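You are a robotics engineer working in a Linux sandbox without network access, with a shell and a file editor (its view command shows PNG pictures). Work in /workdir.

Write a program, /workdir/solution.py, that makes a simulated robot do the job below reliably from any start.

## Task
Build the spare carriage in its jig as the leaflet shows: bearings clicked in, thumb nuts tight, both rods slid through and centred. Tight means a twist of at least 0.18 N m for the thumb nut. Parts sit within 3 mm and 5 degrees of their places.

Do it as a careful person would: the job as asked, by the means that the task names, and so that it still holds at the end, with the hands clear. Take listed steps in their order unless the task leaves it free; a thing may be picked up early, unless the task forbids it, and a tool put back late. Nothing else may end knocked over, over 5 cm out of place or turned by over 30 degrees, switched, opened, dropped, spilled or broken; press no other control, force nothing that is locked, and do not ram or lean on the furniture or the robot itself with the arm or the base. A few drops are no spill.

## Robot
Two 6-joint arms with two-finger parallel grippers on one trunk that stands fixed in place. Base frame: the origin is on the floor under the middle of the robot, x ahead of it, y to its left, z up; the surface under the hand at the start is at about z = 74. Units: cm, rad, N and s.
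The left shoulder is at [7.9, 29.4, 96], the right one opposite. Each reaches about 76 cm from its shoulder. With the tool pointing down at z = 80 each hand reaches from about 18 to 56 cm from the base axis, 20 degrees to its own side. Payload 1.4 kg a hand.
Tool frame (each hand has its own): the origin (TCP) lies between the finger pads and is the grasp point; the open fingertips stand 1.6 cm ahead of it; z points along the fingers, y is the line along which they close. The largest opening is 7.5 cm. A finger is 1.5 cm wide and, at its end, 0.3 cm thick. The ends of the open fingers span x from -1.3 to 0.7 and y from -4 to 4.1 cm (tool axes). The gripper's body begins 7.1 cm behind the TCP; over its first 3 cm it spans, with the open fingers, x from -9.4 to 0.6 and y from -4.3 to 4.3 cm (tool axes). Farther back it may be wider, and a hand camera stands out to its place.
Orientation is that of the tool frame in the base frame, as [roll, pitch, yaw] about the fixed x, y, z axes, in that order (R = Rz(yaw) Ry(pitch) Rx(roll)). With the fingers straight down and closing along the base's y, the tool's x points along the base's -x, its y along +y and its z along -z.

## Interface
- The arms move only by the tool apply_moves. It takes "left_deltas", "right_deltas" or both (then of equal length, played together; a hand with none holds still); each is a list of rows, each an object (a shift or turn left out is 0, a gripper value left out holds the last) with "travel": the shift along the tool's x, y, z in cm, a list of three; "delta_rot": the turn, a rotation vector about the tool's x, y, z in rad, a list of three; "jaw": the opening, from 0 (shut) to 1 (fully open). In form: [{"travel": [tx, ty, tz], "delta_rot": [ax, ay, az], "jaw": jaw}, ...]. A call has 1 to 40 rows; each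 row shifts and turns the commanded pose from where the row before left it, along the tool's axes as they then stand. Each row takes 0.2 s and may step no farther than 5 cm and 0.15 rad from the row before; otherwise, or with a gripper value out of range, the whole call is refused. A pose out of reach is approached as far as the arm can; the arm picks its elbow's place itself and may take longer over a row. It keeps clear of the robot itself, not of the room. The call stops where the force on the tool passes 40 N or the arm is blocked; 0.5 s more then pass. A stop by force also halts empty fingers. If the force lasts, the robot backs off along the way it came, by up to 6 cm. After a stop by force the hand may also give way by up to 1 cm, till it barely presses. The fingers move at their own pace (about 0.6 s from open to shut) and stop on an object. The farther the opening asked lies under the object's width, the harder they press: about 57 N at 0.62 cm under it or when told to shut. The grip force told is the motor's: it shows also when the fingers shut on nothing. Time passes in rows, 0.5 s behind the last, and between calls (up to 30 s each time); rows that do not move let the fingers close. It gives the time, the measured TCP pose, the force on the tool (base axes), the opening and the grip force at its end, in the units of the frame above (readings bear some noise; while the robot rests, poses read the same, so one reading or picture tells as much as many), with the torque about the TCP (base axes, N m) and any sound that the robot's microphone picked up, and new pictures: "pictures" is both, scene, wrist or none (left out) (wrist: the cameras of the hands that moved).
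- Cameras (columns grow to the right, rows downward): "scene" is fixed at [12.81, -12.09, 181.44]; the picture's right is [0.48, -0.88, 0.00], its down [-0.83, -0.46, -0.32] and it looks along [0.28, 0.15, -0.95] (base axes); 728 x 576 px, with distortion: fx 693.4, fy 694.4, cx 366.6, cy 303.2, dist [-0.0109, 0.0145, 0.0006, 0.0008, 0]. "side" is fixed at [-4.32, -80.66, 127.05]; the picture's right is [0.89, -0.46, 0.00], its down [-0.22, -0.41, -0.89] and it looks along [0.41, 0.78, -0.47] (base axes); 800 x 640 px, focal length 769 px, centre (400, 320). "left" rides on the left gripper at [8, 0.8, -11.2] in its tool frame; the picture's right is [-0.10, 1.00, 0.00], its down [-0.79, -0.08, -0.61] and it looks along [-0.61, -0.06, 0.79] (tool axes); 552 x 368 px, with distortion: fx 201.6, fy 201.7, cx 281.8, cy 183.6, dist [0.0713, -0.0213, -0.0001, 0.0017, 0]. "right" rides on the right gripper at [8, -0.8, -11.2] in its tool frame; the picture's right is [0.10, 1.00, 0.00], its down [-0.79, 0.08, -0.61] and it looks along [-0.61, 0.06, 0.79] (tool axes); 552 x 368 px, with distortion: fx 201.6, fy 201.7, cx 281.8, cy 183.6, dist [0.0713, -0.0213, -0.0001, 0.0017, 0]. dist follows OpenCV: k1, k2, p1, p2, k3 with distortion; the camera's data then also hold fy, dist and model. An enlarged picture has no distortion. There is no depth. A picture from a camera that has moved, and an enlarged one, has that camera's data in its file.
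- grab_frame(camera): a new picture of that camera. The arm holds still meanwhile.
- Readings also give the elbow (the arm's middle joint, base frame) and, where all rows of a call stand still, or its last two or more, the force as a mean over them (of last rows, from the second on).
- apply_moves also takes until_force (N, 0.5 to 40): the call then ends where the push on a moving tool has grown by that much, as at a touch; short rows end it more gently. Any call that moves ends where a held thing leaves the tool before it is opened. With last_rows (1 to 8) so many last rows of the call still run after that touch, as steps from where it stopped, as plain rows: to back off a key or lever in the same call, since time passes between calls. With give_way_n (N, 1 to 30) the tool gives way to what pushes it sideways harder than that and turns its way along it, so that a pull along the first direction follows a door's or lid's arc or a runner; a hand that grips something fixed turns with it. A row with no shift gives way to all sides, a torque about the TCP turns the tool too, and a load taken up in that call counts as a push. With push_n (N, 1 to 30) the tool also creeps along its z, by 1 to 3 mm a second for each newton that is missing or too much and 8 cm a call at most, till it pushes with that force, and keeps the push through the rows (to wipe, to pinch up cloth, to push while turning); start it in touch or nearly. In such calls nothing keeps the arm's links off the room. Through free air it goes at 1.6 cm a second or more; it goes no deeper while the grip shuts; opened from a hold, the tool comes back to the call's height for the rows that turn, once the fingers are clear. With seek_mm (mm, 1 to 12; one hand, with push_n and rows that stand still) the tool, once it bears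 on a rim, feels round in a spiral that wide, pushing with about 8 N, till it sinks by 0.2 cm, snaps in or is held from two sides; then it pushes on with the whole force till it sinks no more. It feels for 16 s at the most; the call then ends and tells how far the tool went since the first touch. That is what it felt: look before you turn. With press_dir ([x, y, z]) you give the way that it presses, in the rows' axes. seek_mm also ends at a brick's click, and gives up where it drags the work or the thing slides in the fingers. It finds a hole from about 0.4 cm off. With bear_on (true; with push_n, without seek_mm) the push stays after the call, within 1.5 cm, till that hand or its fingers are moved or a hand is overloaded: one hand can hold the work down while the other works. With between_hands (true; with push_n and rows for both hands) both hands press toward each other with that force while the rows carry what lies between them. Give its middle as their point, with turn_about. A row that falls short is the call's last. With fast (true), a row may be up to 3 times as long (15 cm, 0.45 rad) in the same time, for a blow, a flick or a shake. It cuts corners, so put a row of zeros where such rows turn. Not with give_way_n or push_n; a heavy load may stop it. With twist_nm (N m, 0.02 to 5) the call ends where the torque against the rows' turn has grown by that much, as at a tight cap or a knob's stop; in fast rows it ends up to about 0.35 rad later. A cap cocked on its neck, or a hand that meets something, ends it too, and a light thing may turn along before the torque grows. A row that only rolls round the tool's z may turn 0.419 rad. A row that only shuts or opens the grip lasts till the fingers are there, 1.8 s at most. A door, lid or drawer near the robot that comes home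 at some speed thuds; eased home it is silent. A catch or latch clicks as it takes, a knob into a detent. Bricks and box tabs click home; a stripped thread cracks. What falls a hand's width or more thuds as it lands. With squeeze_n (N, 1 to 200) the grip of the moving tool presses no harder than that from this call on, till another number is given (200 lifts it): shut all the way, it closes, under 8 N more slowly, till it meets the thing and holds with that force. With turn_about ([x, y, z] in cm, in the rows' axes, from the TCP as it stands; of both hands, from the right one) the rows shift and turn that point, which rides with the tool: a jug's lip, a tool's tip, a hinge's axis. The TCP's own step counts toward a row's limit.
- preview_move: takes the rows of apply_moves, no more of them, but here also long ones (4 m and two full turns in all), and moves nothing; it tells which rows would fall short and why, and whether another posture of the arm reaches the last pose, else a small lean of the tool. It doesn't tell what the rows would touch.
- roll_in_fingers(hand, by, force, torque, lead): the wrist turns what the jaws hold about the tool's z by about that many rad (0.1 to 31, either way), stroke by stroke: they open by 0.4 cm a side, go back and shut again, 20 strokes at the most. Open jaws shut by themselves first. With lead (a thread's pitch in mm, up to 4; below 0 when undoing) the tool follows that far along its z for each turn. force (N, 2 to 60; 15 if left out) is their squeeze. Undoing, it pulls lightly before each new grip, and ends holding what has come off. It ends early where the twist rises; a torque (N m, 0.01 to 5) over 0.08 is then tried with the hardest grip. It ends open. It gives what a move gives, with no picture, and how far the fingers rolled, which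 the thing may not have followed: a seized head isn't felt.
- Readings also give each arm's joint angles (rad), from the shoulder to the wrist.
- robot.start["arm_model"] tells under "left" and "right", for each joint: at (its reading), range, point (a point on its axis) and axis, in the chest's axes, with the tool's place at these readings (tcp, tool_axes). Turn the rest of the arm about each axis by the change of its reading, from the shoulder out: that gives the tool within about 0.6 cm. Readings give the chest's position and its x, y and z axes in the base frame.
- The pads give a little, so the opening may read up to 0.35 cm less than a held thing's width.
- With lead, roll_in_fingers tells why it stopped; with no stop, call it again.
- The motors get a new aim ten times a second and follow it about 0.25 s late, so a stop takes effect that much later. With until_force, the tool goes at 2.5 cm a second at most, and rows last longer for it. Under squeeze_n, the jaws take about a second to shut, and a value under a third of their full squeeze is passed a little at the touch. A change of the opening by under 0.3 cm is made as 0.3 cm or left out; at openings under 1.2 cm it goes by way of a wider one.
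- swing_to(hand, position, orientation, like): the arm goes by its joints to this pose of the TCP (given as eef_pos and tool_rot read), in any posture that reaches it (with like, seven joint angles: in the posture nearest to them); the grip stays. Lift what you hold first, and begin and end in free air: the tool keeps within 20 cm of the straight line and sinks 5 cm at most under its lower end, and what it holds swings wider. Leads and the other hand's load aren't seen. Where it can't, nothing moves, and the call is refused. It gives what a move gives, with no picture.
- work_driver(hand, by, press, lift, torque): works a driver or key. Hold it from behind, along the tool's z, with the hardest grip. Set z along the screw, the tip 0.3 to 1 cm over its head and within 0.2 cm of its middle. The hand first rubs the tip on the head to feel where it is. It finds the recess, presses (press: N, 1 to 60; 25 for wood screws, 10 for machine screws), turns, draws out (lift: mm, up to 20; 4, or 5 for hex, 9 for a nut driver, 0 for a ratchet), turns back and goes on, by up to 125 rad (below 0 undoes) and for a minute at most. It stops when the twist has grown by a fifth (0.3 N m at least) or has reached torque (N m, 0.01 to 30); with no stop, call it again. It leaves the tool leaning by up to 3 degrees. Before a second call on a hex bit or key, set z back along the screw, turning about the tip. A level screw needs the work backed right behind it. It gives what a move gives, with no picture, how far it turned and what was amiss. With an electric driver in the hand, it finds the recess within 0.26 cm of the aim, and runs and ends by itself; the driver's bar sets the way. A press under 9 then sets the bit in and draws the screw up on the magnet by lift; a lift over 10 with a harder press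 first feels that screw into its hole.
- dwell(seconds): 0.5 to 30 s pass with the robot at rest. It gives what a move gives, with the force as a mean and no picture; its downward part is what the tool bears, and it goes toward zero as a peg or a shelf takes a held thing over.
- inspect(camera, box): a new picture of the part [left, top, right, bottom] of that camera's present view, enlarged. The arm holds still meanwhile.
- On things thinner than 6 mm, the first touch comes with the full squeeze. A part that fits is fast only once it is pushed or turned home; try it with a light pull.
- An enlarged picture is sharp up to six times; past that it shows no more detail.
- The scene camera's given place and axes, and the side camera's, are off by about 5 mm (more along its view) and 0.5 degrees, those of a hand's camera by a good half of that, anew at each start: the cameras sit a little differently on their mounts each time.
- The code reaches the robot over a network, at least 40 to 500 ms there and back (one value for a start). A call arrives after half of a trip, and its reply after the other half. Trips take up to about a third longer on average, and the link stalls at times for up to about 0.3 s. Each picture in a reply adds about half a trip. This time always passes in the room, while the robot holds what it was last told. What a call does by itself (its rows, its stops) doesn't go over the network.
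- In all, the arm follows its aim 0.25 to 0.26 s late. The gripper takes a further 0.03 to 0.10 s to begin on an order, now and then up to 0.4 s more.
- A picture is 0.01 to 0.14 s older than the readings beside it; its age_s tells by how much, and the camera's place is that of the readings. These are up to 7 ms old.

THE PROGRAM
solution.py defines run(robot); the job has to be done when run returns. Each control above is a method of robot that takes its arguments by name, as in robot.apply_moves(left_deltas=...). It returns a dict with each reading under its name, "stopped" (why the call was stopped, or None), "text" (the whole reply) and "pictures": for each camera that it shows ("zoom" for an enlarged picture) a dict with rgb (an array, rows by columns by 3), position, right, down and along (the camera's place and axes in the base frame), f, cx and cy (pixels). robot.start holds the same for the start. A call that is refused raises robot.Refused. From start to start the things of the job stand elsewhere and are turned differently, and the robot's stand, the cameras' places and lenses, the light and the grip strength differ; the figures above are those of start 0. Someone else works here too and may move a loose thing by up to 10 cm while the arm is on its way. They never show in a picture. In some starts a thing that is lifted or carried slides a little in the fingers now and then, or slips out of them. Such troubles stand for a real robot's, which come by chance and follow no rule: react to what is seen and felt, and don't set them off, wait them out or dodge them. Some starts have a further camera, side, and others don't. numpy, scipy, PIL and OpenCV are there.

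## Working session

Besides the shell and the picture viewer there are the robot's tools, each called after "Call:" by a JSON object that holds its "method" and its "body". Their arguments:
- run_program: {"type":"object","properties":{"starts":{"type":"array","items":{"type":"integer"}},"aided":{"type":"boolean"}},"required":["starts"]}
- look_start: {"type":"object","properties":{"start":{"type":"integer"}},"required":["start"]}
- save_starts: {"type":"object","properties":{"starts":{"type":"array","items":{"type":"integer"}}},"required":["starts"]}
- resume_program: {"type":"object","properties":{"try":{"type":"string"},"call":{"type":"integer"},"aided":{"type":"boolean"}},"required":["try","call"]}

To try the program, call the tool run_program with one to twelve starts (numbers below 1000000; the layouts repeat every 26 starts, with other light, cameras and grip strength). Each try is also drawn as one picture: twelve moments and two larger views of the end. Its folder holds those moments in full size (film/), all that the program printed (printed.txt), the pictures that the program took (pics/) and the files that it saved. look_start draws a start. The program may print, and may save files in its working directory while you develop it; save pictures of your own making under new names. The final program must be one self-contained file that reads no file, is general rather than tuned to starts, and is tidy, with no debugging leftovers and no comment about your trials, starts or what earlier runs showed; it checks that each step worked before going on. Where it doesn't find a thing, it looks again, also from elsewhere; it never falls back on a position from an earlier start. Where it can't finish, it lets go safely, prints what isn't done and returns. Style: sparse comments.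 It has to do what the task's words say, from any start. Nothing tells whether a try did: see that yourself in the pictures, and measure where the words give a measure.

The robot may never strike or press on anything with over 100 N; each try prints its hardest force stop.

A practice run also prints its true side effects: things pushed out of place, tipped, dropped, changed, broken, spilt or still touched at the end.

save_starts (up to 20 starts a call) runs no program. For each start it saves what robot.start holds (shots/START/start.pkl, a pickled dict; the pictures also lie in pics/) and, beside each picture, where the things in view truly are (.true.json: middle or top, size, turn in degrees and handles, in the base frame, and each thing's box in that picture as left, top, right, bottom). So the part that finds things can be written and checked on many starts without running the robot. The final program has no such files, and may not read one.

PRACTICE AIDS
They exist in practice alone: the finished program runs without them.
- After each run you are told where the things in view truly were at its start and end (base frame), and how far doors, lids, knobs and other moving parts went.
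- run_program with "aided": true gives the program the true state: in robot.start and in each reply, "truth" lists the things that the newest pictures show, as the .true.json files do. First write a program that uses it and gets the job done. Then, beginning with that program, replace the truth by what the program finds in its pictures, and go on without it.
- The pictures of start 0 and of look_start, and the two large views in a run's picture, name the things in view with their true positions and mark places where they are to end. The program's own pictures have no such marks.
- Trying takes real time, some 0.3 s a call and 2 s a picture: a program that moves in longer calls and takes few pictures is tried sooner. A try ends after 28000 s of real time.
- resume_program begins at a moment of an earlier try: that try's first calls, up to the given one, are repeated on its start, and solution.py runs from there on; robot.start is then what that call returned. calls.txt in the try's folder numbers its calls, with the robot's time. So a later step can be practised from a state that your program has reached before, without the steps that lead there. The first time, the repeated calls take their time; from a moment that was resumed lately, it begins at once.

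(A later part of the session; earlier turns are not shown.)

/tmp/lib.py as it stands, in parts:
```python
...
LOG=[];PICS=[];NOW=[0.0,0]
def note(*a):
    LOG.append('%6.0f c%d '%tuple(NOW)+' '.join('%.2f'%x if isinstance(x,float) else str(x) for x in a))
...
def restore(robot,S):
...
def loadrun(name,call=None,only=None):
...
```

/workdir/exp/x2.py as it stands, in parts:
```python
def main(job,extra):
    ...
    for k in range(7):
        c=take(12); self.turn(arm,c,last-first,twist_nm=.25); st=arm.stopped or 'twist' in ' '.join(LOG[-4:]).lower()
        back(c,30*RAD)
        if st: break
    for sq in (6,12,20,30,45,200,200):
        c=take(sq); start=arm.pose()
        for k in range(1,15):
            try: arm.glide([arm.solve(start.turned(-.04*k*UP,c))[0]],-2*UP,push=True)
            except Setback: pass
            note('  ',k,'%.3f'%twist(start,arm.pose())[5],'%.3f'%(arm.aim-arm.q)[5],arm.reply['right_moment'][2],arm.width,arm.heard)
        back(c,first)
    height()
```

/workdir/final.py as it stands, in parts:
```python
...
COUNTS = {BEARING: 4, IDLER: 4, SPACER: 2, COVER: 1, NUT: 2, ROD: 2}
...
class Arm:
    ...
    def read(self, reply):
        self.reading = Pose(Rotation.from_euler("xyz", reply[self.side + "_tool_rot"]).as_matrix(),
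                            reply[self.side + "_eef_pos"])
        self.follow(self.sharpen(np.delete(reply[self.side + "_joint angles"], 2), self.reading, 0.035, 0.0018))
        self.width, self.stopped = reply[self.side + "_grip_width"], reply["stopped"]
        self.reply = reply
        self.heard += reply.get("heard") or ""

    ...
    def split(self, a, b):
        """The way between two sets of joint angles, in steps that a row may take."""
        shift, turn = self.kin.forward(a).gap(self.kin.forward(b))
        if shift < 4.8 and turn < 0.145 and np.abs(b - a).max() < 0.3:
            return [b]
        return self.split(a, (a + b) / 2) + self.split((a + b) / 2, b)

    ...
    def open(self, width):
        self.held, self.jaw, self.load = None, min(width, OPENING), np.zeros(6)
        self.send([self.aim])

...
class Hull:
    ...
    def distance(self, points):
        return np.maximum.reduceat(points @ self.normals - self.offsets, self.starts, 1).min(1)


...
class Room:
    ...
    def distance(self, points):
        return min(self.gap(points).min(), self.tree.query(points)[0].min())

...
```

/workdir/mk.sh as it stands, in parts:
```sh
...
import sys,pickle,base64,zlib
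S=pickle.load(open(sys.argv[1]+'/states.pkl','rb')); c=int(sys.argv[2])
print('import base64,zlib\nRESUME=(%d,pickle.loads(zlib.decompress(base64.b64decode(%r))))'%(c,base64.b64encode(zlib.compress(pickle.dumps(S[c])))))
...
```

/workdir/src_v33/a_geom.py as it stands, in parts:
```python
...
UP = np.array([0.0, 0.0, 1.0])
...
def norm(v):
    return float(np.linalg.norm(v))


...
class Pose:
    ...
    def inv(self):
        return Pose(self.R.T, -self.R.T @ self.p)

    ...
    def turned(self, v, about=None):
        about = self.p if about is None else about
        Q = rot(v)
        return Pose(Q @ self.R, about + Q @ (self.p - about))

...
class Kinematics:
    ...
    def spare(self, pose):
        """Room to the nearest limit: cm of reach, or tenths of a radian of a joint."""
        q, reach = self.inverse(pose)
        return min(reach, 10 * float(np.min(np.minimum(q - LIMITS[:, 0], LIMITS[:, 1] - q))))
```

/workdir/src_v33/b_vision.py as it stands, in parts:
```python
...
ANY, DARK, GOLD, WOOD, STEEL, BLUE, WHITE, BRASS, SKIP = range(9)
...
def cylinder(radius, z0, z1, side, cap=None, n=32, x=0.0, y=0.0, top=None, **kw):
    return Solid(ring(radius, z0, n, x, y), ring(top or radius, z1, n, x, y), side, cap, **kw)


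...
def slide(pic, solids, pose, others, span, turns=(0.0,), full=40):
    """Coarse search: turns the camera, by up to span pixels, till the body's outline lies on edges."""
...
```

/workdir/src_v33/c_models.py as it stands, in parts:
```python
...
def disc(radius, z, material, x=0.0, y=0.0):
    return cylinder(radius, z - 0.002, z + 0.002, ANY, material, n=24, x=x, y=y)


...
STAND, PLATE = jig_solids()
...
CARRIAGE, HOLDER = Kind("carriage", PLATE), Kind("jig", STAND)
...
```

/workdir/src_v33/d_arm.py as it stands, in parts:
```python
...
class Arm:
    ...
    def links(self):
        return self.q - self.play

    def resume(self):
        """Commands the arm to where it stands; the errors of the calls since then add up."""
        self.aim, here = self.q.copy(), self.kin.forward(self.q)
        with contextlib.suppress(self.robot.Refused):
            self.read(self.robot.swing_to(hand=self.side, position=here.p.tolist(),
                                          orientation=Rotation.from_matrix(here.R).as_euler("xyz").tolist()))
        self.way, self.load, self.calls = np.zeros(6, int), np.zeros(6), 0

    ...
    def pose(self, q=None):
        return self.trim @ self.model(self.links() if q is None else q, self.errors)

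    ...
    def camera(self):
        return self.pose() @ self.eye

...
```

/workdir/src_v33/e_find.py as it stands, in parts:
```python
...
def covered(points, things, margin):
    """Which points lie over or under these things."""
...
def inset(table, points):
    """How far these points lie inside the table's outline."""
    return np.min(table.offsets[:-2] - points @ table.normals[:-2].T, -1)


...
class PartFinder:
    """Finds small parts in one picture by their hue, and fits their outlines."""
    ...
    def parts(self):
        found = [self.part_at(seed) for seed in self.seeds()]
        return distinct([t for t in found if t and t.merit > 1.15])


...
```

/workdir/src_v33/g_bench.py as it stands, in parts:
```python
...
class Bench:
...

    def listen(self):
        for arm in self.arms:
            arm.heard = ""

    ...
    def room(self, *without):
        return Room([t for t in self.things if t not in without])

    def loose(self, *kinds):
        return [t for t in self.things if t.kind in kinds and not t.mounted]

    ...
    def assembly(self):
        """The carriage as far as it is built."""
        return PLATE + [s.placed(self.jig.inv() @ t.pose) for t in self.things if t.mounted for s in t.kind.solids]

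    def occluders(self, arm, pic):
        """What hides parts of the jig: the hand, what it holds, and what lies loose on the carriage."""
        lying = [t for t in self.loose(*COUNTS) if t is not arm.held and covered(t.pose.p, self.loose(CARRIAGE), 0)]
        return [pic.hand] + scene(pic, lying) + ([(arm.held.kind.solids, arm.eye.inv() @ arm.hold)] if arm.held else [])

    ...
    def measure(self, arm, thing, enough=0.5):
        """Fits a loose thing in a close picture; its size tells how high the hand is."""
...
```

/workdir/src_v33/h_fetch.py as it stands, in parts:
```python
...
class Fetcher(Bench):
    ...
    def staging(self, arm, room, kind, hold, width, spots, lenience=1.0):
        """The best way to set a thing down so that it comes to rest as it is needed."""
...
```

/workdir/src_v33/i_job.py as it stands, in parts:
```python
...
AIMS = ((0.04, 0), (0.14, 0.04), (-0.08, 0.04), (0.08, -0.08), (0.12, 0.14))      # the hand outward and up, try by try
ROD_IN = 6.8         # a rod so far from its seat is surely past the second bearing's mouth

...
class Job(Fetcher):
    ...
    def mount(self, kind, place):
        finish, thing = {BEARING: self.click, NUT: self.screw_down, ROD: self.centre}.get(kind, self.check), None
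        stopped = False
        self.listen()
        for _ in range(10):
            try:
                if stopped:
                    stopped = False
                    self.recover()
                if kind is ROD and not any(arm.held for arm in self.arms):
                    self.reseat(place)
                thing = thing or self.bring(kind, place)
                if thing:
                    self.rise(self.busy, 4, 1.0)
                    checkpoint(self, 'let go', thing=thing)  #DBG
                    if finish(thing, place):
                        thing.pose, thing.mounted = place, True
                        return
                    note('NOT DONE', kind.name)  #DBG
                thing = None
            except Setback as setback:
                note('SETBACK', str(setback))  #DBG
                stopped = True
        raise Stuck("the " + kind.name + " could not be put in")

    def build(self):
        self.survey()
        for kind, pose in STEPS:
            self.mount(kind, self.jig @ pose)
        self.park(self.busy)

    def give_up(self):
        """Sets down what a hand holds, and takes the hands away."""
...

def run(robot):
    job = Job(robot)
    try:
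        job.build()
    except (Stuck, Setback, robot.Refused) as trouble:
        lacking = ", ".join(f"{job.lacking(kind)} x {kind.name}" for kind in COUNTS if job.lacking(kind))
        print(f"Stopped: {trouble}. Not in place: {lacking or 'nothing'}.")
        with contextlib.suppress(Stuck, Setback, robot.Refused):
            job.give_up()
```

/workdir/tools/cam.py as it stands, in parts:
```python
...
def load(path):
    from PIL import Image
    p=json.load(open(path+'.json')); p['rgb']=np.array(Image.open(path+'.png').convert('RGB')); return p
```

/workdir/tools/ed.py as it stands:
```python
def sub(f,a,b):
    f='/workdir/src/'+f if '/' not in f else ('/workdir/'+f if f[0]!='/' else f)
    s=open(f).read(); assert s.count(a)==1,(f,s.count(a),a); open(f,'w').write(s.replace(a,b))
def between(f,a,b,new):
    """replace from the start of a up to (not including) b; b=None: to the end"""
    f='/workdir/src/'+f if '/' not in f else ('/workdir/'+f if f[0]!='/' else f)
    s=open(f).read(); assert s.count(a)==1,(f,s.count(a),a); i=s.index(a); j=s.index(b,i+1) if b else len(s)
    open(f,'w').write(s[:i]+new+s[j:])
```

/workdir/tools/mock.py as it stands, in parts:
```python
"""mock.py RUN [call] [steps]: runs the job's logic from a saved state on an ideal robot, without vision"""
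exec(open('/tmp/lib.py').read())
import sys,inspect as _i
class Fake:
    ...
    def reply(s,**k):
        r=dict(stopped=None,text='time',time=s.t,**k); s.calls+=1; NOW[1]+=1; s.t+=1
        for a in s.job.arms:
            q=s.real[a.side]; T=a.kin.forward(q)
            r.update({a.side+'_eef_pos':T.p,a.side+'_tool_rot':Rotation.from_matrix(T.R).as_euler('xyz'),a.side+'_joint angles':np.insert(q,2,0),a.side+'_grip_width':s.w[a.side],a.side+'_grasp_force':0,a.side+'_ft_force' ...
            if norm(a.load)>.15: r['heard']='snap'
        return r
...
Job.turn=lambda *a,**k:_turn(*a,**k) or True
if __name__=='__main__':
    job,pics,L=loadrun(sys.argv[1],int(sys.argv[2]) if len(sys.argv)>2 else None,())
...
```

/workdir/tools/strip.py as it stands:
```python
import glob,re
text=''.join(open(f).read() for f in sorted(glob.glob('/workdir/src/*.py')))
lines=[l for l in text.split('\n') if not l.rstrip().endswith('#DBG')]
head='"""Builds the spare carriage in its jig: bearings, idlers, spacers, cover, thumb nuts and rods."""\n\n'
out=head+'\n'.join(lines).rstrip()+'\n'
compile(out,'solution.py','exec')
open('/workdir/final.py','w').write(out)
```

```bash
cd /workdir && python3 - <<'P'
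import sys; sys.path.insert(0,'tools')
from ed import *
sub('src/i_job.py','''ROD_IN = 6.8 ''','''PATIENCE = 900       # s after which no new attempt at a step is begun
ROD_IN = 6.8 ''')
sub('src/i_job.py','''        stopped = False
        self.listen()
        for _ in range(10):
            try:''','''        stopped, begun = False, self.now()
        self.listen()
        for _ in range(10):
            if self.now() > begun + PATIENCE:
                break
            try:''')
sub('src/i_job.py','''            except Setback as setback:
                note('SETBACK', str(setback))  #DBG
''','''            except Setback:
''')
sub('src/g_bench.py','''    def listen(self):''','''    def now(self):
        return max(arm.reply["time"] for arm in self.arms)

    def listen(self):''')
between('src/i_job.py','def run(robot):',None,'''def run(robot):
    job = Job(robot)
    try:
        job.build()
        print("The carriage is built.")
    except Exception as trouble:
        lacking = ", ".join(f"{job.lacking(kind)} x {kind.name}" for kind in COUNTS if job.lacking(kind))
        print(f"Stopped: {trouble}. Not in place: {lacking or 'nothing'}.")
        with contextlib.suppress(Stuck, Setback, robot.Refused):
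            job.give_up()
''')
P
cat > tools/lint.py <<'P'
import ast,sys,builtins,symtable,collections,re
src=open('/workdir/final.py').read(); tree=ast.parse(src)
loads=collections.Counter(n.id for n in ast.walk(tree) if isinstance(n,ast.Name) and isinstance(n.ctx,ast.Load))
aloads=collections.Counter(n.attr for n in ast.walk(tree) if isinstance(n,ast.Attribute) and isinstance(n.ctx,ast.Load))
top=symtable.symtable(src,'f','exec'); G={s.get_name() for s in top.get_symbols() if s.is_assigned() or s.is_imported() or s.is_namespace()}
print('unused globals',[g for g in G if not loads[g]])
def walk(t):
    for s in t.get_symbols():
        if s.is_global() and s.is_referenced() and s.get_name() not in G and not hasattr(builtins,s.get_name()): print('UNDEFINED',t.get_name(),s.get_name())
    for c in t.get_children(): walk(c)
walk(top)
for f in ast.walk(tree):
    if isinstance(f,ast.FunctionDef):
        st={n.id for n in ast.walk(f) if isinstance(n,ast.Name) and isinstance(n.ctx,ast.Store)}|{a.arg for a in f.args.args}
        ld={n.id for n in ast.walk(f) if isinstance(n,ast.Name) and isinstance(n.ctx,ast.Load)}
        u=st-ld-{'_','self'}
        if u: print('unused local',f.name,f.lineno,u)
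    if isinstance(f,ast.ClassDef):
        for m in f.body:
            if isinstance(m,ast.FunctionDef) and not m.name.startswith('__') and not aloads[m.name]: print('unused method',f.name,m.name)
print('attrs never read',{n.attr for n in ast.walk(tree) if isinstance(n,ast.Attribute) and isinstance(n.ctx,ast.Store) and not aloads[n.attr]})
print('long lines',[(i+1,len(l)) for i,l in enumerate(src.split('\n')) if len(l)>132])
P
python3 tools/strip.py && python3 tools/lint.py; sed -n 1,472p final.py
```

```text
unused globals ['_', 'run']
unused method Kinematics spare
unused local find_fixtures 1677 {'board', 'leaflet'}
attrs never read set()
long lines [(541, 133), (985, 133), (1583, 133), (1693, 138), (1745, 141), (1889, 133), (2031, 134), (2121, 137), (2464, 136)]
"""Builds the spare carriage in its jig: bearings, idlers, spacers, cover, thumb nuts and rods."""

import contextlib
import copy
import functools
import itertools
import math

import cv2
import numpy as np
from scipy import ndimage, spatial
from scipy.spatial.transform import Rotation

# ---------------------------------------------------------------- geometry

RAD = math.pi / 180
UP = np.array([0.0, 0.0, 1.0])
TABLE = 74.0


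def vec(*a):
    return np.array(a, float)


def norm(v):
    return float(np.linalg.norm(v))


def unit(v):
    return np.asarray(v, float) / max(norm(v), 1e-12)


def cross(a, b):
    return vec(a[1] * b[2] - a[2] * b[1], a[2] * b[0] - a[0] * b[2], a[0] * b[1] - a[1] * b[0])


def ramp(x, low, high):
    return np.clip((x - low) / (high - low), 0, 1)


def rot(v):
    return cv2.Rodrigues(np.asarray(v, float).reshape(3, 1))[0]


def rotvec(R):
    return Rotation.from_matrix(R).as_rotvec()


def wrap(a, period=2 * math.pi):
    return (a + period / 2) % period - period / 2


def level(angle):
    return vec(math.cos(angle), math.sin(angle), 0)


def swing(a, b):
    """The shortest turn from direction a to direction b."""
    return unit(cross(a, b)) * math.atan2(norm(cross(a, b)), a @ b)


def about(axis):
    """Axes whose z is this direction."""
    x = unit(cross(axis, UP)) if abs(axis[2]) < 0.999 else unit(cross(vec(0, 1, 0), axis))
    return np.stack([x, cross(axis, x), axis], 1)


class Pose:
    def __init__(self, R=None, p=None):
        self.R = np.eye(3) if R is None else np.array(R, float)
        self.p = np.zeros(3) if p is None else np.array(p, float)

    def __matmul__(self, other):
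        R = self.R @ other.R
        return Pose(1.5 * R - 0.5 * R @ R.T @ R, self.R @ other.p + self.p)

    def __call__(self, points):
        return np.asarray(points, float) @ self.R.T + self.p

    def inv(self):
        return Pose(self.R.T, -self.R.T @ self.p)

    def moved(self, shift):
        return Pose(self.R, self.p + shift)

    def turned(self, v, about=None):
        about = self.p if about is None else about
        Q = rot(v)
        return Pose(Q @ self.R, about + Q @ (self.p - about))

    def toward(self, other, t):
        return Pose(self.R @ rot(t * rotvec(self.R.T @ other.R)), self.p + t * (other.p - self.p))

    def gap(self, other):
        return norm(other.p - self.p), norm(rotvec(self.R.T @ other.R))


def tool_axes(yaw, tilt, roll=0.0):
    """Fingers down, leaning toward the heading `yaw` by `tilt`, the camera on the other side."""
    down = np.diag([-1.0, 1.0, -1.0])
    return rot([0, 0, yaw]) @ rot([0, -tilt, 0]) @ down @ rot([0, 0, roll])


# ---------------------------------------------------------------- arm kinematics

SHOULDER, UPPER, FORE, WRIST, ELBOW_SET = 2.0, 26.4, 25.225, 7.4, 0.24
FLANGE = vec(4.4, 0, 16.63)
LIMITS = np.array([[-2.583, 3.019], [-1.535, 2.059], [0.035, 3.054],
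                   [-1.535, 1.535], [0.035, 3.106], [-2.059, 2.059]])
MIRROR = np.diag([1.0, -1.0, 1.0])


class Kinematics:
    """Closed-form model of one arm; the left is the mirror image of the right."""

    def __init__(self, side, base):
        self.M = MIRROR if side == "left" else np.eye(3)
        self.base = np.array(base, float)

    def chain(self, q):
        out, side = level(q[0]), level(q[0] + math.pi / 2)
        along = lambda a: math.sin(a) * out + math.cos(a) * UP
        a3 = q[1] + q[2] + q[3]
        shoulder = SHOULDER * out
        elbow = shoulder + UPPER * along(q[1])
        wrist = elbow + FORE * along(q[1] + q[2] - ELBOW_SET)
        centre = wrist + WRIST * along(a3)
        z = math.sin(q[4]) * along(a3) + math.cos(q[4]) * side
        w = along(a3 + math.pi / 2)
        x = math.cos(q[5]) * w + math.sin(q[5]) * cross(z, w)
        R = np.stack([x, cross(z, x), z], 1)
        points = np.array([0 * out, shoulder, elbow, wrist, centre, centre]) @ self.M + self.base
        axes = np.array([UP, side, side, side, w, z]) @ self.M * self.M[1, 1]
        return Pose(self.M @ R @ self.M, self.M @ (centre + R @ FLANGE) + self.base), points, axes

    def forward(self, q):
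        return self.chain(q)[0]

    def jacobian(self, q):
        pose, points, axes = self.chain(q)
        return np.vstack([np.cross(axes, pose.p - points).T, axes.T])

    def inverse(self, pose):
        """Joint angles, and the reach to spare in cm (below zero: out of reach)."""
        R = self.M @ pose.R @ self.M
        centre = self.M @ (pose.p - self.base) - R @ FLANGE
        q0 = math.atan2(centre[1], centre[0])
        out, side = level(q0), level(q0 + math.pi / 2)
        x, z = R[:, 0], R[:, 2]
        a3 = math.atan2(z @ out, z[2]) % (2 * math.pi)
        r = centre @ out - WRIST * math.sin(a3) - SHOULDER
        h = centre[2] - WRIST * math.cos(a3)
        d = math.hypot(r, h)
        bend = math.acos(max(-1, min(1, (d * d - UPPER ** 2 - FORE ** 2) / (2 * UPPER * FORE))))
        q1 = math.atan2(r, h) - math.atan2(FORE * math.sin(bend), UPPER + FORE * math.cos(bend))
        q2 = bend + ELBOW_SET
        w = math.cos(a3) * out - math.sin(a3) * UP
        q = vec(q0, q1, q2, a3 - q1 - q2, math.acos(max(-1, min(1, z @ side))),
                math.atan2(-R[:, 1] @ w, x @ w))
        return q, UPPER + FORE - d

    def spare(self, pose):
        """Room to the nearest limit: cm of reach, or tenths of a radian of a joint."""
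        q, reach = self.inverse(pose)
        return min(reach, 10 * float(np.min(np.minimum(q - LIMITS[:, 0], LIMITS[:, 1] - q))))


# ---------------------------------------------------------------- pictures and model fitting

ANY, DARK, GOLD, WOOD, STEEL, BLUE, WHITE, BRASS, SKIP = range(9)
TINT = {DARK: (40, 38, 40), GOLD: (200, 160, 80), WOOD: (200, 150, 95), BLUE: (25, 55, 130),
        WHITE: (200, 195, 180), BRASS: (170, 120, 30), ANY: (130, 150, 115)}


def contrast_table():
    """For two materials, the colour change expected across their border (zero: any change)."""
    table = np.zeros((9, 9, 3), np.float32)
    for a in TINT:
        for b in TINT:
            if a != b and (DARK in (a, b) or not {a, b} & {BRASS, WHITE}):
                table[a, b] = unit(vec(*TINT[b]) - vec(*TINT[a]))
    table[DARK, STEEL] = unit(np.ones(3))
    return table


CONTRAST = contrast_table()


class Picture:
    """An undistorted picture; pose is the camera's (x right, y down, z along the view)."""

    def __init__(self, data):
        self.f, self.c = float(data["f"]), vec(data["cx"], data["cy"])
        rgb = data["rgb"]
        self.h, self.w = rgb.shape[:2]
        if "dist" in data:
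            K = np.array([[self.f, 0, self.c[0]], [0, data["fy"], self.c[1]], [0, 0, 1]])
            rgb = cv2.undistort(rgb, K, np.asarray(data["dist"], float), None,
                                np.array([[self.f, 0, self.c[0]], [0, self.f, self.c[1]], [0, 0, 1]]))
        self.rgb = rgb.astype(np.float32)
        u, _, v = np.linalg.svd(np.array([data["right"], data["down"], data["along"]], float).T)
        self.pose = Pose(u @ v, data["position"])
        self.blurred = {}

    def smooth(self, sigma):
        if sigma not in self.blurred:
            self.blurred[sigma] = cv2.GaussianBlur(self.rgb, (0, 0), sigma)
        return self.blurred[sigma]

    def pixel(self, local):
        return self.f * local[..., :2] / np.maximum(local[..., 2:], 0.5) + self.c

    def project(self, points):
        return self.pixel(self.pose.inv()(points))

    def rays(self, uv):
        n = (np.asarray(uv, float) - self.c) / self.f
        return np.concatenate([n, np.ones_like(n[..., :1])], -1)

    def on_level(self, uv, z):
        d = self.rays(uv) @ self.pose.R.T
        return self.pose.p + d * ((z - self.pose.p[2]) / np.minimum(d[..., 2:], -1e-3))

    def inside(self, uv, margin=0):
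        return np.all((uv >= margin) & (uv <= vec(self.w, self.h) - 1 - margin), -1)


def sample(image, uv):
    uv = np.asarray(uv, np.float32)
    flat = uv.reshape(len(uv), -1, 2)
    out = cv2.remap(image, flat[..., 0], flat[..., 1], cv2.INTER_LINEAR, borderMode=cv2.BORDER_REPLICATE)
    return out.reshape(uv.shape[:-1] + image.shape[2:])


class Solid:
    """A convex solid between two rings of corners."""

    def __init__(self, low, high, side, cap=None, creased=False):
        n = len(low)
        self.corners = np.vstack([low, high]).astype(float)
        self.creased = creased
        c, i = self.corners, np.arange(n)
        j = (i + 1) % n
        cap_normal = lambda r: np.cross(r - r.mean(0), np.roll(r, -1, 0) - r.mean(0)).sum(0)
        normals = np.vstack([np.cross(c[j + n] - c[i], c[i + n] - c[j]), cap_normal(c[:n]), cap_normal(c[n:])])
        normals /= np.linalg.norm(normals, axis=1)[:, None]
        middles = np.vstack([(c[i] + c[j] + c[i + n] + c[j + n]) / 4, c[:n].mean(0), c[n:].mean(0)])
        normals *= np.sign(np.sum(normals * (middles - c.mean(0)), 1))[:, None]
        self.normals, self.offsets = normals, np.sum(normals * middles, 1)
        self.material = np.array([side] * n + [side if cap is None else cap] * 2)
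        self.edges = np.vstack([np.c_[i, j, i, i * 0 + n], np.c_[i + n, j + n, i, i * 0 + n + 1],
                                np.c_[j, j + n, i, j]])

    def placed(self, pose):
        other = copy.copy(self)
        other.corners, other.normals = pose(self.corners), self.normals @ pose.R.T
        other.offsets = self.offsets + other.normals @ pose.p
        return other

    def hit(self, eye, rays):
        slope = rays @ self.normals.T
        t = (self.offsets - self.normals @ eye) / np.where(np.abs(slope) < 1e-9, 1e-9, slope)
        enter = np.where(slope < 0, t, -np.inf)
        face = enter.argmax(1)
        near = enter[np.arange(len(rays)), face]
        far = np.where(slope >= 0, t, np.inf).min(1)
        return np.where((near < far) & (near > 0), near, np.inf), self.material[face]


def prism(outline, z0, z1, side, cap=None, **kw):
    outline = np.asarray(outline, float)
    return Solid(np.c_[outline, np.full(len(outline), z0)], np.c_[outline, np.full(len(outline), z1)], side, cap, **kw)


def oblong(x, y, hx, hy, radius=0.0):
    signs = ((1, 1), (-1, 1), (-1, -1), (1, -1))
    steps = np.linspace(0, math.pi / 2, 4) if radius else [0]
    return np.array([(x + sx * (hx - radius) + radius * math.cos(a + k * math.pi / 2),
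                      y + sy * (hy - radius) + radius * math.sin(a + k * math.pi / 2))
                     for k, (sx, sy) in enumerate(signs) for a in steps])


def ring(radius, z, n=32, x=0.0, y=0.0):
    a = np.arange(n) * 2 * math.pi / n
    r = radius * 2 / (1 + math.cos(math.pi / n))
    return np.c_[x + r * np.cos(a), y + r * np.sin(a), np.full(n, z)]


def cylinder(radius, z0, z1, side, cap=None, n=32, x=0.0, y=0.0, top=None, **kw):
    return Solid(ring(radius, z0, n, x, y), ring(top or radius, z1, n, x, y), side, cap, **kw)


def cast(pic, bodies, uv):
    """Depth and material seen at these pixels; bodies lists (solids, pose in the camera's axes)."""
    depth, material = np.full(len(uv), np.inf), np.full(len(uv), ANY)
    rays = pic.rays(uv)
    for solids, pose in bodies:
        eye = pose.inv().p
        for s in solids:
            local = pose(s.corners)
            if local[:, 2].max() < 0.5:
                continue
            px = pic.pixel(local)
            lo, hi = px.min(0), px.max(0)
            near = np.flatnonzero((uv[:, 0] >= lo[0]) & (uv[:, 0] <= hi[0]) & (uv[:, 1] >= lo[1]) & (uv[:, 1] <= hi[1]))
            if len(near):
                t, m = s.hit(eye, rays[near] @ pose.R)
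                nearer = t < depth[near]
                depth[near[nearer]], material[near[nearer]] = t[nearer], m[nearer]
    return depth, material


class Outline:
    """Points on the borders of a body that a picture should show."""

    def __init__(self, pic, solids, pose, others=(), spacing=4.0, clear=2.5, margin=3):
        eye = pose.inv().p
        a, b, inward, crease = [], [], [], []
        for s in solids:
            front = s.normals @ eye > s.offsets
            v0, v1, f0, f1 = s.edges.T
            rim = front[f0] != front[f1]
            fold = front[f0] & front[f1] & (f1 >= len(s.normals) - 2)
            fold &= (s.material[f0] != s.material[f1]) | s.creased
            keep = (rim | fold) & (s.material[0] != SKIP)
            a.append(s.corners[v0[keep]])
            b.append(s.corners[v1[keep]])
            inward.append(np.tile(s.corners.mean(0), (keep.sum(), 1)))
            crease.append(np.full(keep.sum(), s.creased))
        a, b, inward, crease = map(np.concatenate, (a, b, inward, crease))
        pa, pb = pic.pixel(pose(a)), pic.pixel(pose(b))
        length = np.minimum(np.linalg.norm(pb - pa, axis=1), 2000)
        start = np.r_[0, np.cumsum(length)]
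        s = np.arange(spacing / 2, start[-1], spacing)
        e = np.searchsorted(start, s, "right") - 1
        points = a[e] + (b - a)[e] * ((s - start[e]) / length[e])[:, None]
        local = pose(points)
        uv = pic.pixel(local)
        ok = pic.inside(uv, margin) & (local[:, 2] > 2)
        e, points, local, uv = e[ok], points[ok], local[ok], uv[ok]
        t = pic.pixel(local + 1e-3 * (b - a)[e] @ pose.R.T) - uv
        n = np.c_[t[:, 1], -t[:, 0]] / np.maximum(np.linalg.norm(t, axis=1), 1e-12)[:, None]
        n *= np.where(np.sum(n * (pic.pixel(pose(inward[e])) - uv), 1) > 0, -1, 1)[:, None]
        offsets = vec(-clear, -0.3, 0.3, clear)
        depth, m = cast(pic, [(solids, pose), *others], (uv + offsets[:, None, None] * n).reshape(-1, 2))
        depth, m = depth.reshape(4, -1), m.reshape(4, -1)
        slack = 0.2 + 4 * local[:, 2] / pic.f
        ok = (np.minimum(depth[1], depth[2]) > local[:, 2] - slack) & (np.minimum(depth[1], depth[2]) < local[:, 2] + 1)
        ok &= (m[1] != m[2]) | crease[e]
        ok &= (m[0] == m[1]) & (m[2] == m[3]) & (m[1] != SKIP) & (m[2] != SKIP)
        ok &= ~(np.isin(m[1], (GOLD, WOOD)) & np.isin(m[2], (GOLD, WOOD)))
        self.pic, self.points, self.normals = pic, points[ok], n[ok]
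        self.inner, self.outer = m[1][ok], m[2][ok]

    def keep(self, mask):
        self.points, self.normals, self.inner, self.outer = (
            x[mask] for x in (self.points, self.normals, self.inner, self.outer))
        return self

    def response(self, uv, steps, sigma):
        """Strength of the expected kind of edge at steps along the normals."""
        image, n = self.pic.smooth(sigma), self.normals[:, None]
        at = uv[:, None] + steps[None, :, None] * n
        slope = (sample(image, at + sigma * n) - sample(image, at - sigma * n))
        expected = CONTRAST[self.inner, self.outer]
        size = np.linalg.norm(slope, axis=2)
        along = np.einsum("nsc,nc->ns", slope, expected)
        return np.where(expected.any(1)[:, None], np.maximum(along, 0), size) * self.pic.inside(at, 1)

    def search(self, pose, reach):
        """The nearest strong edge along each normal, and how far it is to be trusted."""
        uv = self.pic.pixel(pose(self.points))
        step = max(0.5, reach / 12)
        steps = np.arange(-reach - step, reach + 1.5 * step, step)
        r = self.response(uv, steps, 1.0 if reach < 8 else 1.8)
        peak = (r[:, 1:-1] >= r[:, :-2]) & (r[:, 1:-1] > r[:, 2:])
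        merit = np.sqrt(r[:, 1:-1]) * peak * np.exp(-0.5 * (steps[1:-1] / reach) ** 2)
        k, i = merit.argmax(1) + 1, np.arange(len(uv))
        left, mid, right = r[i, k - 1], r[i, k], r[i, k + 1]
        shift = steps[k] + step * np.clip(0.5 * (right - left) / np.maximum(2 * mid - left - right, 1e-6), -1, 1)
        trust = np.clip((mid - 4) / 20, 0, 1) * (merit.max(1) > 0)
        return uv + shift[:, None] * self.normals, trust


def stiffness(shift, turn, axes=np.eye(3)):
    """Information matrix of a pose from its spreads (cm, rad) along the columns of axes."""
    W = np.zeros((6, 6))
    W[:3, :3] = axes @ np.diag(np.ones(3) / np.square(shift)) @ axes.T
    W[3:, 3:] = axes @ np.diag(np.ones(3) / np.square(turn)) @ axes.T
    return W


class Fit:
    """Fits a body's pose (camera axes) to the edges in pictures taken from one place."""

    def __init__(self, pics, solids, pose, firmness, others=(), reaches=(10, 5, 2.5), prior=None, spacing=4.0):
        prior = prior or pose
        self.pose, self.support, self.count, self.information = pose, 0.0, 0, firmness
        for reach in reaches:
            self.outlines = [o for o in (Outline(p, solids, self.pose, others, spacing) for p in pics) if len(o.points)]
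            if not self.outlines:
                self.support, self.count = 0.0, 0
                return
            for _ in range(2):
                self.settle([o.search(self.pose, reach) for o in self.outlines], reach, prior, firmness)

    def settle(self, found, reach, prior, firmness):
        trust = np.concatenate([t for _, t in found])
        self.count = len(trust)
        for scale in np.geomspace(reach, max(1.0, reach / 2.5), 4):
            rows, misses = [], []
            for o, (target, _) in zip(self.outlines, found):
                X = self.pose(o.points)
                g = o.pic.f / X[:, 2:] * np.c_[o.normals, -np.sum(o.normals * X[:, :2], 1) / X[:, 2]]
                rows.append(np.c_[g, np.cross(X - self.pose.p, g)])
                misses.append(np.sum((target - o.pic.pixel(X)) * o.normals, 1))
            J, self.miss = np.vstack(rows), np.concatenate(misses)
            self.weight = trust / (1 + (self.miss / scale) ** 2) ** 2
            w = self.weight / (0.25 * scale ** 2 * (1 + self.count / 40))
            self.information = J.T @ (J * w[:, None]) + firmness
            pull = np.r_[prior.p - self.pose.p, rotvec(prior.R @ self.pose.R.T)]
            d = np.linalg.solve(self.information, J.T @ (w * self.miss) + firmness @ pull)
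            self.pose = Pose(rot(d[3:]) @ self.pose.R, self.pose.p + d[:3])
        self.good = (np.abs(self.miss) < 1.3) & (trust > 0.2)
        self.support = float(self.good.mean())


def slide(pic, solids, pose, others, span, turns=(0.0,), full=40):
    """Coarse search: turns the camera, by up to span pixels, till the body's outline lies on edges."""
    k = max(1, int(round(span / 24)))
    image = cv2.resize(pic.smooth(0.8 * k), None, fx=1 / k, fy=1 / k, interpolation=cv2.INTER_AREA)
    gx, gy = (cv2.Sobel(image, cv2.CV_32F, dx, 1 - dx, scale=0.25) for dx in (1, 0))
    m = int(span / k) + 1
    pad = lambda g: np.pad(g, ((3 * m, 3 * m), (3 * m, 3 * m), (0, 0)))
    gx, gy = pad(gx), pad(gy)
    o = Outline(pic, solids, pose, others, 5.0, clear=1.0, margin=-span)
    if len(o.points) < 8:
        return pose
    o.keep(np.linspace(0, len(o.points) - 1, min(len(o.points), 220)).astype(int))
    expected = CONTRAST[o.inner, o.outer].astype(float)
    best, middle = (-1.0, pose), unit(pose(o.points).mean(0))
    d = np.arange(-m, m + 1)
    nearness = np.exp(-0.25 * (d[:, None] ** 2 + d ** 2) / m ** 2)
    for turn in turns:
        turned = pose.turned(turn * middle, np.zeros(3))
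        at = np.round((pic.pixel(turned(o.points)) + 0.5) / k - 0.5).astype(int) + 3 * m
        at = np.clip(at, m, np.array(gx.shape[1::-1]) - m - 1)
        total = np.zeros((2 * m + 1, 2 * m + 1))
        for (u, v), n, e in zip(at, o.normals, expected):
            window = np.s_[v - m:v + m + 1, u - m:u + m + 1]
            g = n[0] * gx[window] + n[1] * gy[window]
            total += np.minimum(np.maximum(g @ e, 0) if e.any() else np.linalg.norm(g, axis=2), full)
        total = cv2.GaussianBlur(total, (0, 0), 0.8) * nearness
        v, u = np.unravel_index(total.argmax(), total.shape)
        if total[v, u] > best[0]:
            aim = unit(pic.rays(pic.pixel(middle * 10) + k * vec(u - m, v - m)))
            best = total[v, u], turned.turned(np.cross(middle, aim), np.zeros(3))
    return best[1]


def hunt(pic, solids, pose, firmness, others, span):
    """The best of the fits begun at this pose and up to span cm beside it, nearer and farther."""
    scale = pic.f / norm(pose.p)
    reaches = max(0.2 * scale, 6), max(0.08 * scale, 4), 3, 2.5
    fits = [Fit([pic], solids, pose, firmness, others, reaches)]
    for depth in (1, 0.95, 1.05, 0.9, 1.1):
        if max(fit.support for fit in fits) < 0.88:
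            start = slide(pic, solids, Pose(pose.R, depth * pose.p), others, int(span * scale), full=18)
            fits.append(Fit([pic], solids, start, firmness, others, reaches[1:]))
    return max(fits, key=lambda fit: fit.support * min(1, fit.count / 60) - 0.8 * abs(norm(fit.pose.p) / norm(pose.p) - 1))
```

```bash
cd /workdir && grep -n "pic\.links\|\.good\|self\.miss\b\|self\.weight\|\.outlines" final.py; for n in 541 985 1583 1693 1745 1889 2031 2121 2464; do sed -n "${n}p" final.py; done; sed -n 1677,1692p final.py
```

```text
400:            self.outlines = [o for o in (Outline(p, solids, self.pose, others, spacing) for p in pics) if len(o.points)]
401:            if not self.outlines:
405:                self.settle([o.search(self.pose, reach) for o in self.outlines], reach, prior, firmness)
412:            for o, (target, _) in zip(self.outlines, found):
417:            J, self.miss = np.vstack(rows), np.concatenate(misses)
418:            self.weight = trust / (1 + (self.miss / scale) ** 2) ** 2
419:            w = self.weight / (0.25 * scale ** 2 * (1 + self.count / 40))
422:            d = np.linalg.solve(self.information, J.T @ (w * self.miss) + firmness @ pull)
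424:        self.good = (np.abs(self.miss) < 1.3) & (trust > 0.2)
425:        self.support = float(self.good.mean())
794:            error = np.r_[self.miss(pose, point), rotvec(pose.R @ here.R.T)] * weight
838:        pic.pose, pic.links, pic.tint = self.camera(), self.links(), self.tint
1273:            for rank, (score, pose) in enumerate(self.outlines(kind, uv, scale)):
    solid for s in (1, -1) for solid in (cylinder(0.75, 1.15 * s, 1.195 * s, STEEL, top=0.7), disc(0.63, 1.2 * s, DARK))], 0.75, 1.2)
        mask |= np.all(np.abs(local - (corners.max(0) + corners.min(0)) / 2)[..., :2] < np.ptp(corners, axis=0)[:2] / 2 + margin, -1)
        doubt, solids, others = math.sqrt(max(np.linalg.eigvalsh(spread[:2, :2]))), STAND + self.assembly(), self.occluders(arm, pic)
        sightings = [(t, pic, norm(t.pose.p - pic.pose.p)) for pic in pics for t in PartFinder(pic, self.things, self.table, 0.8).parts()]
            start = pose if yaw is None else slide(pic, solids, pic.pose.inv() @ thing.pose.turned(yaw * UP), [pic.hand], int(reach * scale))
        free = np.minimum(flat.query(points[:, :2])[0], inset(self.table, points) - 2) * (room.slabs.distance(points - 0.5 * UP) > 0)
                found = thing if self.measure(arm, thing, 0.45 if covered(centre, self.loose(CARRIAGE), 0) else 0.62) else nearest(13)
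        found = self.staging(arm, room, kind, arm.hold, arm.width, spots) or self.staging(arm, room, kind, arm.hold, arm.width, spots, 6)
                choices.append((ease - 0.5 * tilt - 0.01 * abs(yaw) - 0.5 * (arm is not self.busy) - 0.2 * max(0, far - 54), arm, tool))
    def find_fixtures(self, pics):
        self.table = find_table(pics)
        found = [Thing(HOLDER, self.jig)]
        for kind, z, hx, hy in ((BOARD, 0.8, 7, 10), (COVER_REST, 1.9, 2.5, 6.2), (ROD_REST, 0.8, 4, 6)):
            merit, pose = find_slab(pics, TABLE + z, hx, hy, found)
            found.append(Thing(kind, pose.moved(-z * UP), merit))
        merit, pose = find_leaflet(pics)
        found.append(Thing(LEAFLET, pose, merit))
        _, board, cover_rest, rod_rest, leaflet = found
        if min(cover_rest.merit, rod_rest.merit) < 0.65:
            return False
        self.things += [t for t in found[1:] if t.merit > 0.5] + [Thing(COVER, cover_rest.pose.moved(RESTS[COVER] * UP), 2)]
        self.things += [Thing(ROD, rod_rest.pose @ Pose(ALONG, [x, 0, RESTS[ROD]]), 2) for x in (2.2, -2.2)]
        return True

    def list_parts(self, pics):
```

```bash
cd /workdir && python3 - <<'P'
import sys; sys.path.insert(0,'tools')
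from ed import *
s=open('src/a_geom.py').read(); i=s.index('\n    def spare(self, pose):'); j=s.index('LIMITS[:, 1] - q))))\n',i)+len('LIMITS[:, 1] - q))))\n'); open('src/a_geom.py','w').write(s[:i]+s[j:])
sub('src/b_vision.py','''            J, self.miss = np.vstack(rows), np.concatenate(misses)
            self.weight = trust / (1 + (self.miss / scale) ** 2) ** 2
            w = self.weight / (0.25 * scale ** 2 * (1 + self.count / 40))''','''            J, miss = np.vstack(rows), np.concatenate(misses)
            w = trust / (1 + (miss / scale) ** 2) ** 2 / (0.25 * scale ** 2 * (1 + self.count / 40))''')
sub('src/b_vision.py','J.T @ (w * self.miss)','J.T @ (w * miss)')
sub('src/b_vision.py','''        self.good = (np.abs(self.miss) < 1.3) & (trust > 0.2)
        self.support = float(self.good.mean())''','''        self.good = (np.abs(miss) < 1.3) & (trust > 0.2)  #DBG
        self.support = float(np.mean((np.abs(miss) < 1.3) & (trust > 0.2)))''')
sub('src/d_arm.py','''        pic.pose, pic.links, pic.tint = self.camera(), self.links(), self.tint
''','''        pic.pose, pic.tint = self.camera(), self.tint
        pic.links = self.links()  #DBG
''')
sub('src/g_bench.py','_, board, cover_rest, rod_rest, leaflet = found','cover_rest, rod_rest = found[2:4]')
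sub('src/c_models.py','''    solid for s in (1, -1) for solid in (cylinder(0.75, 1.15 * s, 1.195 * s, STEEL, top=0.7), disc(0.63, 1.2 * s, DARK))], 0.75, 1.2)''',
'''    solid for s in (1, -1)
    for solid in (cylinder(0.75, 1.15 * s, 1.195 * s, STEEL, top=0.7), disc(0.63, 1.2 * s, DARK))], 0.75, 1.2)''')
sub('src/e_find.py','''        mask |= np.all(np.abs(local - (corners.max(0) + corners.min(0)) / 2)[..., :2] < np.ptp(corners, axis=0)[:2] / 2 + margin, -1)''',
'''        middle, half = (corners.max(0) + corners.min(0)) / 2, np.ptp(corners, axis=0) / 2
        mask |= np.all(np.abs(local - middle)[..., :2] < half[:2] + margin, -1)''')
sub('src/g_bench.py','''        doubt, solids, others = math.sqrt(max(np.linalg.eigvalsh(spread[:2, :2]))), STAND + self.assembly(), self.occluders(arm, pic)''',
'''        doubt = math.sqrt(max(np.linalg.eigvalsh(spread[:2, :2])))
        solids, others = STAND + self.assembly(), self.occluders(arm, pic)''')
sub('src/g_bench.py','''        sightings = [(t, pic, norm(t.pose.p - pic.pose.p)) for pic in pics for t in PartFinder(pic, self.things, self.table, 0.8).parts()]''',
'''        sightings = [(t, pic, norm(t.pose.p - pic.pose.p))
                     for pic in pics for t in PartFinder(pic, self.things, self.table, 0.8).parts()]''')
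sub('src/g_bench.py','''            start = pose if yaw is None else slide(pic, solids, pic.pose.inv() @ thing.pose.turned(yaw * UP), [pic.hand], int(reach * scale))''',
'''            start = pose if yaw is None else slide(pic, solids, pic.pose.inv() @ thing.pose.turned(yaw * UP),
                                                   [pic.hand], int(reach * scale))''')
sub('src/h_fetch.py','''        free = np.minimum(flat.query(points[:, :2])[0], inset(self.table, points) - 2) * (room.slabs.distance(points - 0.5 * UP) > 0)''',
'''        bare = room.slabs.distance(points - 0.5 * UP) > 0
        free = np.minimum(flat.query(points[:, :2])[0], inset(self.table, points) - 2) * bare''')
sub('src/h_fetch.py','''                found = thing if self.measure(arm, thing, 0.45 if covered(centre, self.loose(CARRIAGE), 0) else 0.62) else nearest(13)''',
'''                enough = 0.45 if covered(centre, self.loose(CARRIAGE), 0) else 0.62
                found = thing if self.measure(arm, thing, enough) else nearest(13)''')
sub('src/h_fetch.py','''        found = self.staging(arm, room, kind, arm.hold, arm.width, spots) or self.staging(arm, room, kind, arm.hold, arm.width, spots, 6)''',
'''        found = (self.staging(arm, room, kind, arm.hold, arm.width, spots)
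                 or self.staging(arm, room, kind, arm.hold, arm.width, spots, 6))''')
sub('src/i_job.py','''                choices.append((ease - 0.5 * tilt - 0.01 * abs(yaw) - 0.5 * (arm is not self.busy) - 0.2 * max(0, far - 54), arm, tool))''',
'''                cost = 0.5 * tilt + 0.01 * abs(yaw) + 0.5 * (arm is not self.busy) + 0.2 * max(0, far - 54)
                choices.append((ease - cost, arm, tool))''')
P
python3 tools/strip.py && python3 tools/lint.py && ./mk.sh exp/full1.py && cat > tools/mockfinal.py <<'P'
"""runs the stripped program's build() on the ideal robot"""
import re
exec(open('/tmp/lib.py').read()); import sys
job0,_,_=loadrun('021_start3120',49,())
import pickle,glob
S=pickle.load(open(glob.glob('/workdir/runs/021_start3120*')[0]+'/states.pkl','rb'))[49]
exec(open('/workdir/final.py').read())
m=open('/workdir/tools/mock.py').read(); m=m[m.index('import sys,inspect'):m.index("if __name__")]; exec(m)
job,_=restore(None,S); robot=Fake(job)
for a in job.arms: a.robot=robot; a.heard=''; a.reply=dict(time=0)
job.survey=lambda:None; job.busy.resume()
J=Job; Job=lambda r:job
run(robot); print(robot.calls,robot.pics,robot.t,[l for l in LOG if '!!' in l][:3])
P
(timeout 200 python3 tools/mockfinal.py 2>&1 | tail -5) & (python3 /tmp/s7.py | cut -c1-170 | tail -5) ; wait; diff <(cat src_v32/*.py | grep -v '#DBG$') final.py | grep -c '^[<>]'
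```

```text
unused globals ['_', 'run']
attrs never read set()
long lines []
214 0.07365223201277615      0 c0 askew [0.87 0.86 0.86 0.86 0.42 0.87] 203 [3.13 0.1  1.68] [ 0.22  0.97 -0.13] 2.6
216 0.008625873990496302      0 c0 askew [0.85 0.86 0.84 0.84 0.85 0.85] 210 [ 3.12 -0.54  1.66] [ 0.22  0.97 -0.13] 2.9
230 -0.040133133018272815      0 c0 askew [0.79 0.81 0.79 0.77 0.8  0.77] 213 [ 3.09 -0.61  1.68] [ 0.22  0.97 -0.13] 2.1
232 0.06489037330543113      0 c0 askew [0.89 0.91 0.9  0.91 0.52 0.87] 222 [ 3.07 -0.06  1.68] [ 0.22  0.97 -0.13] 1.5
truth [ 3.08 -1.21  1.6 ]
The carriage is built.
392 157 926.4000000000444 []
132
```

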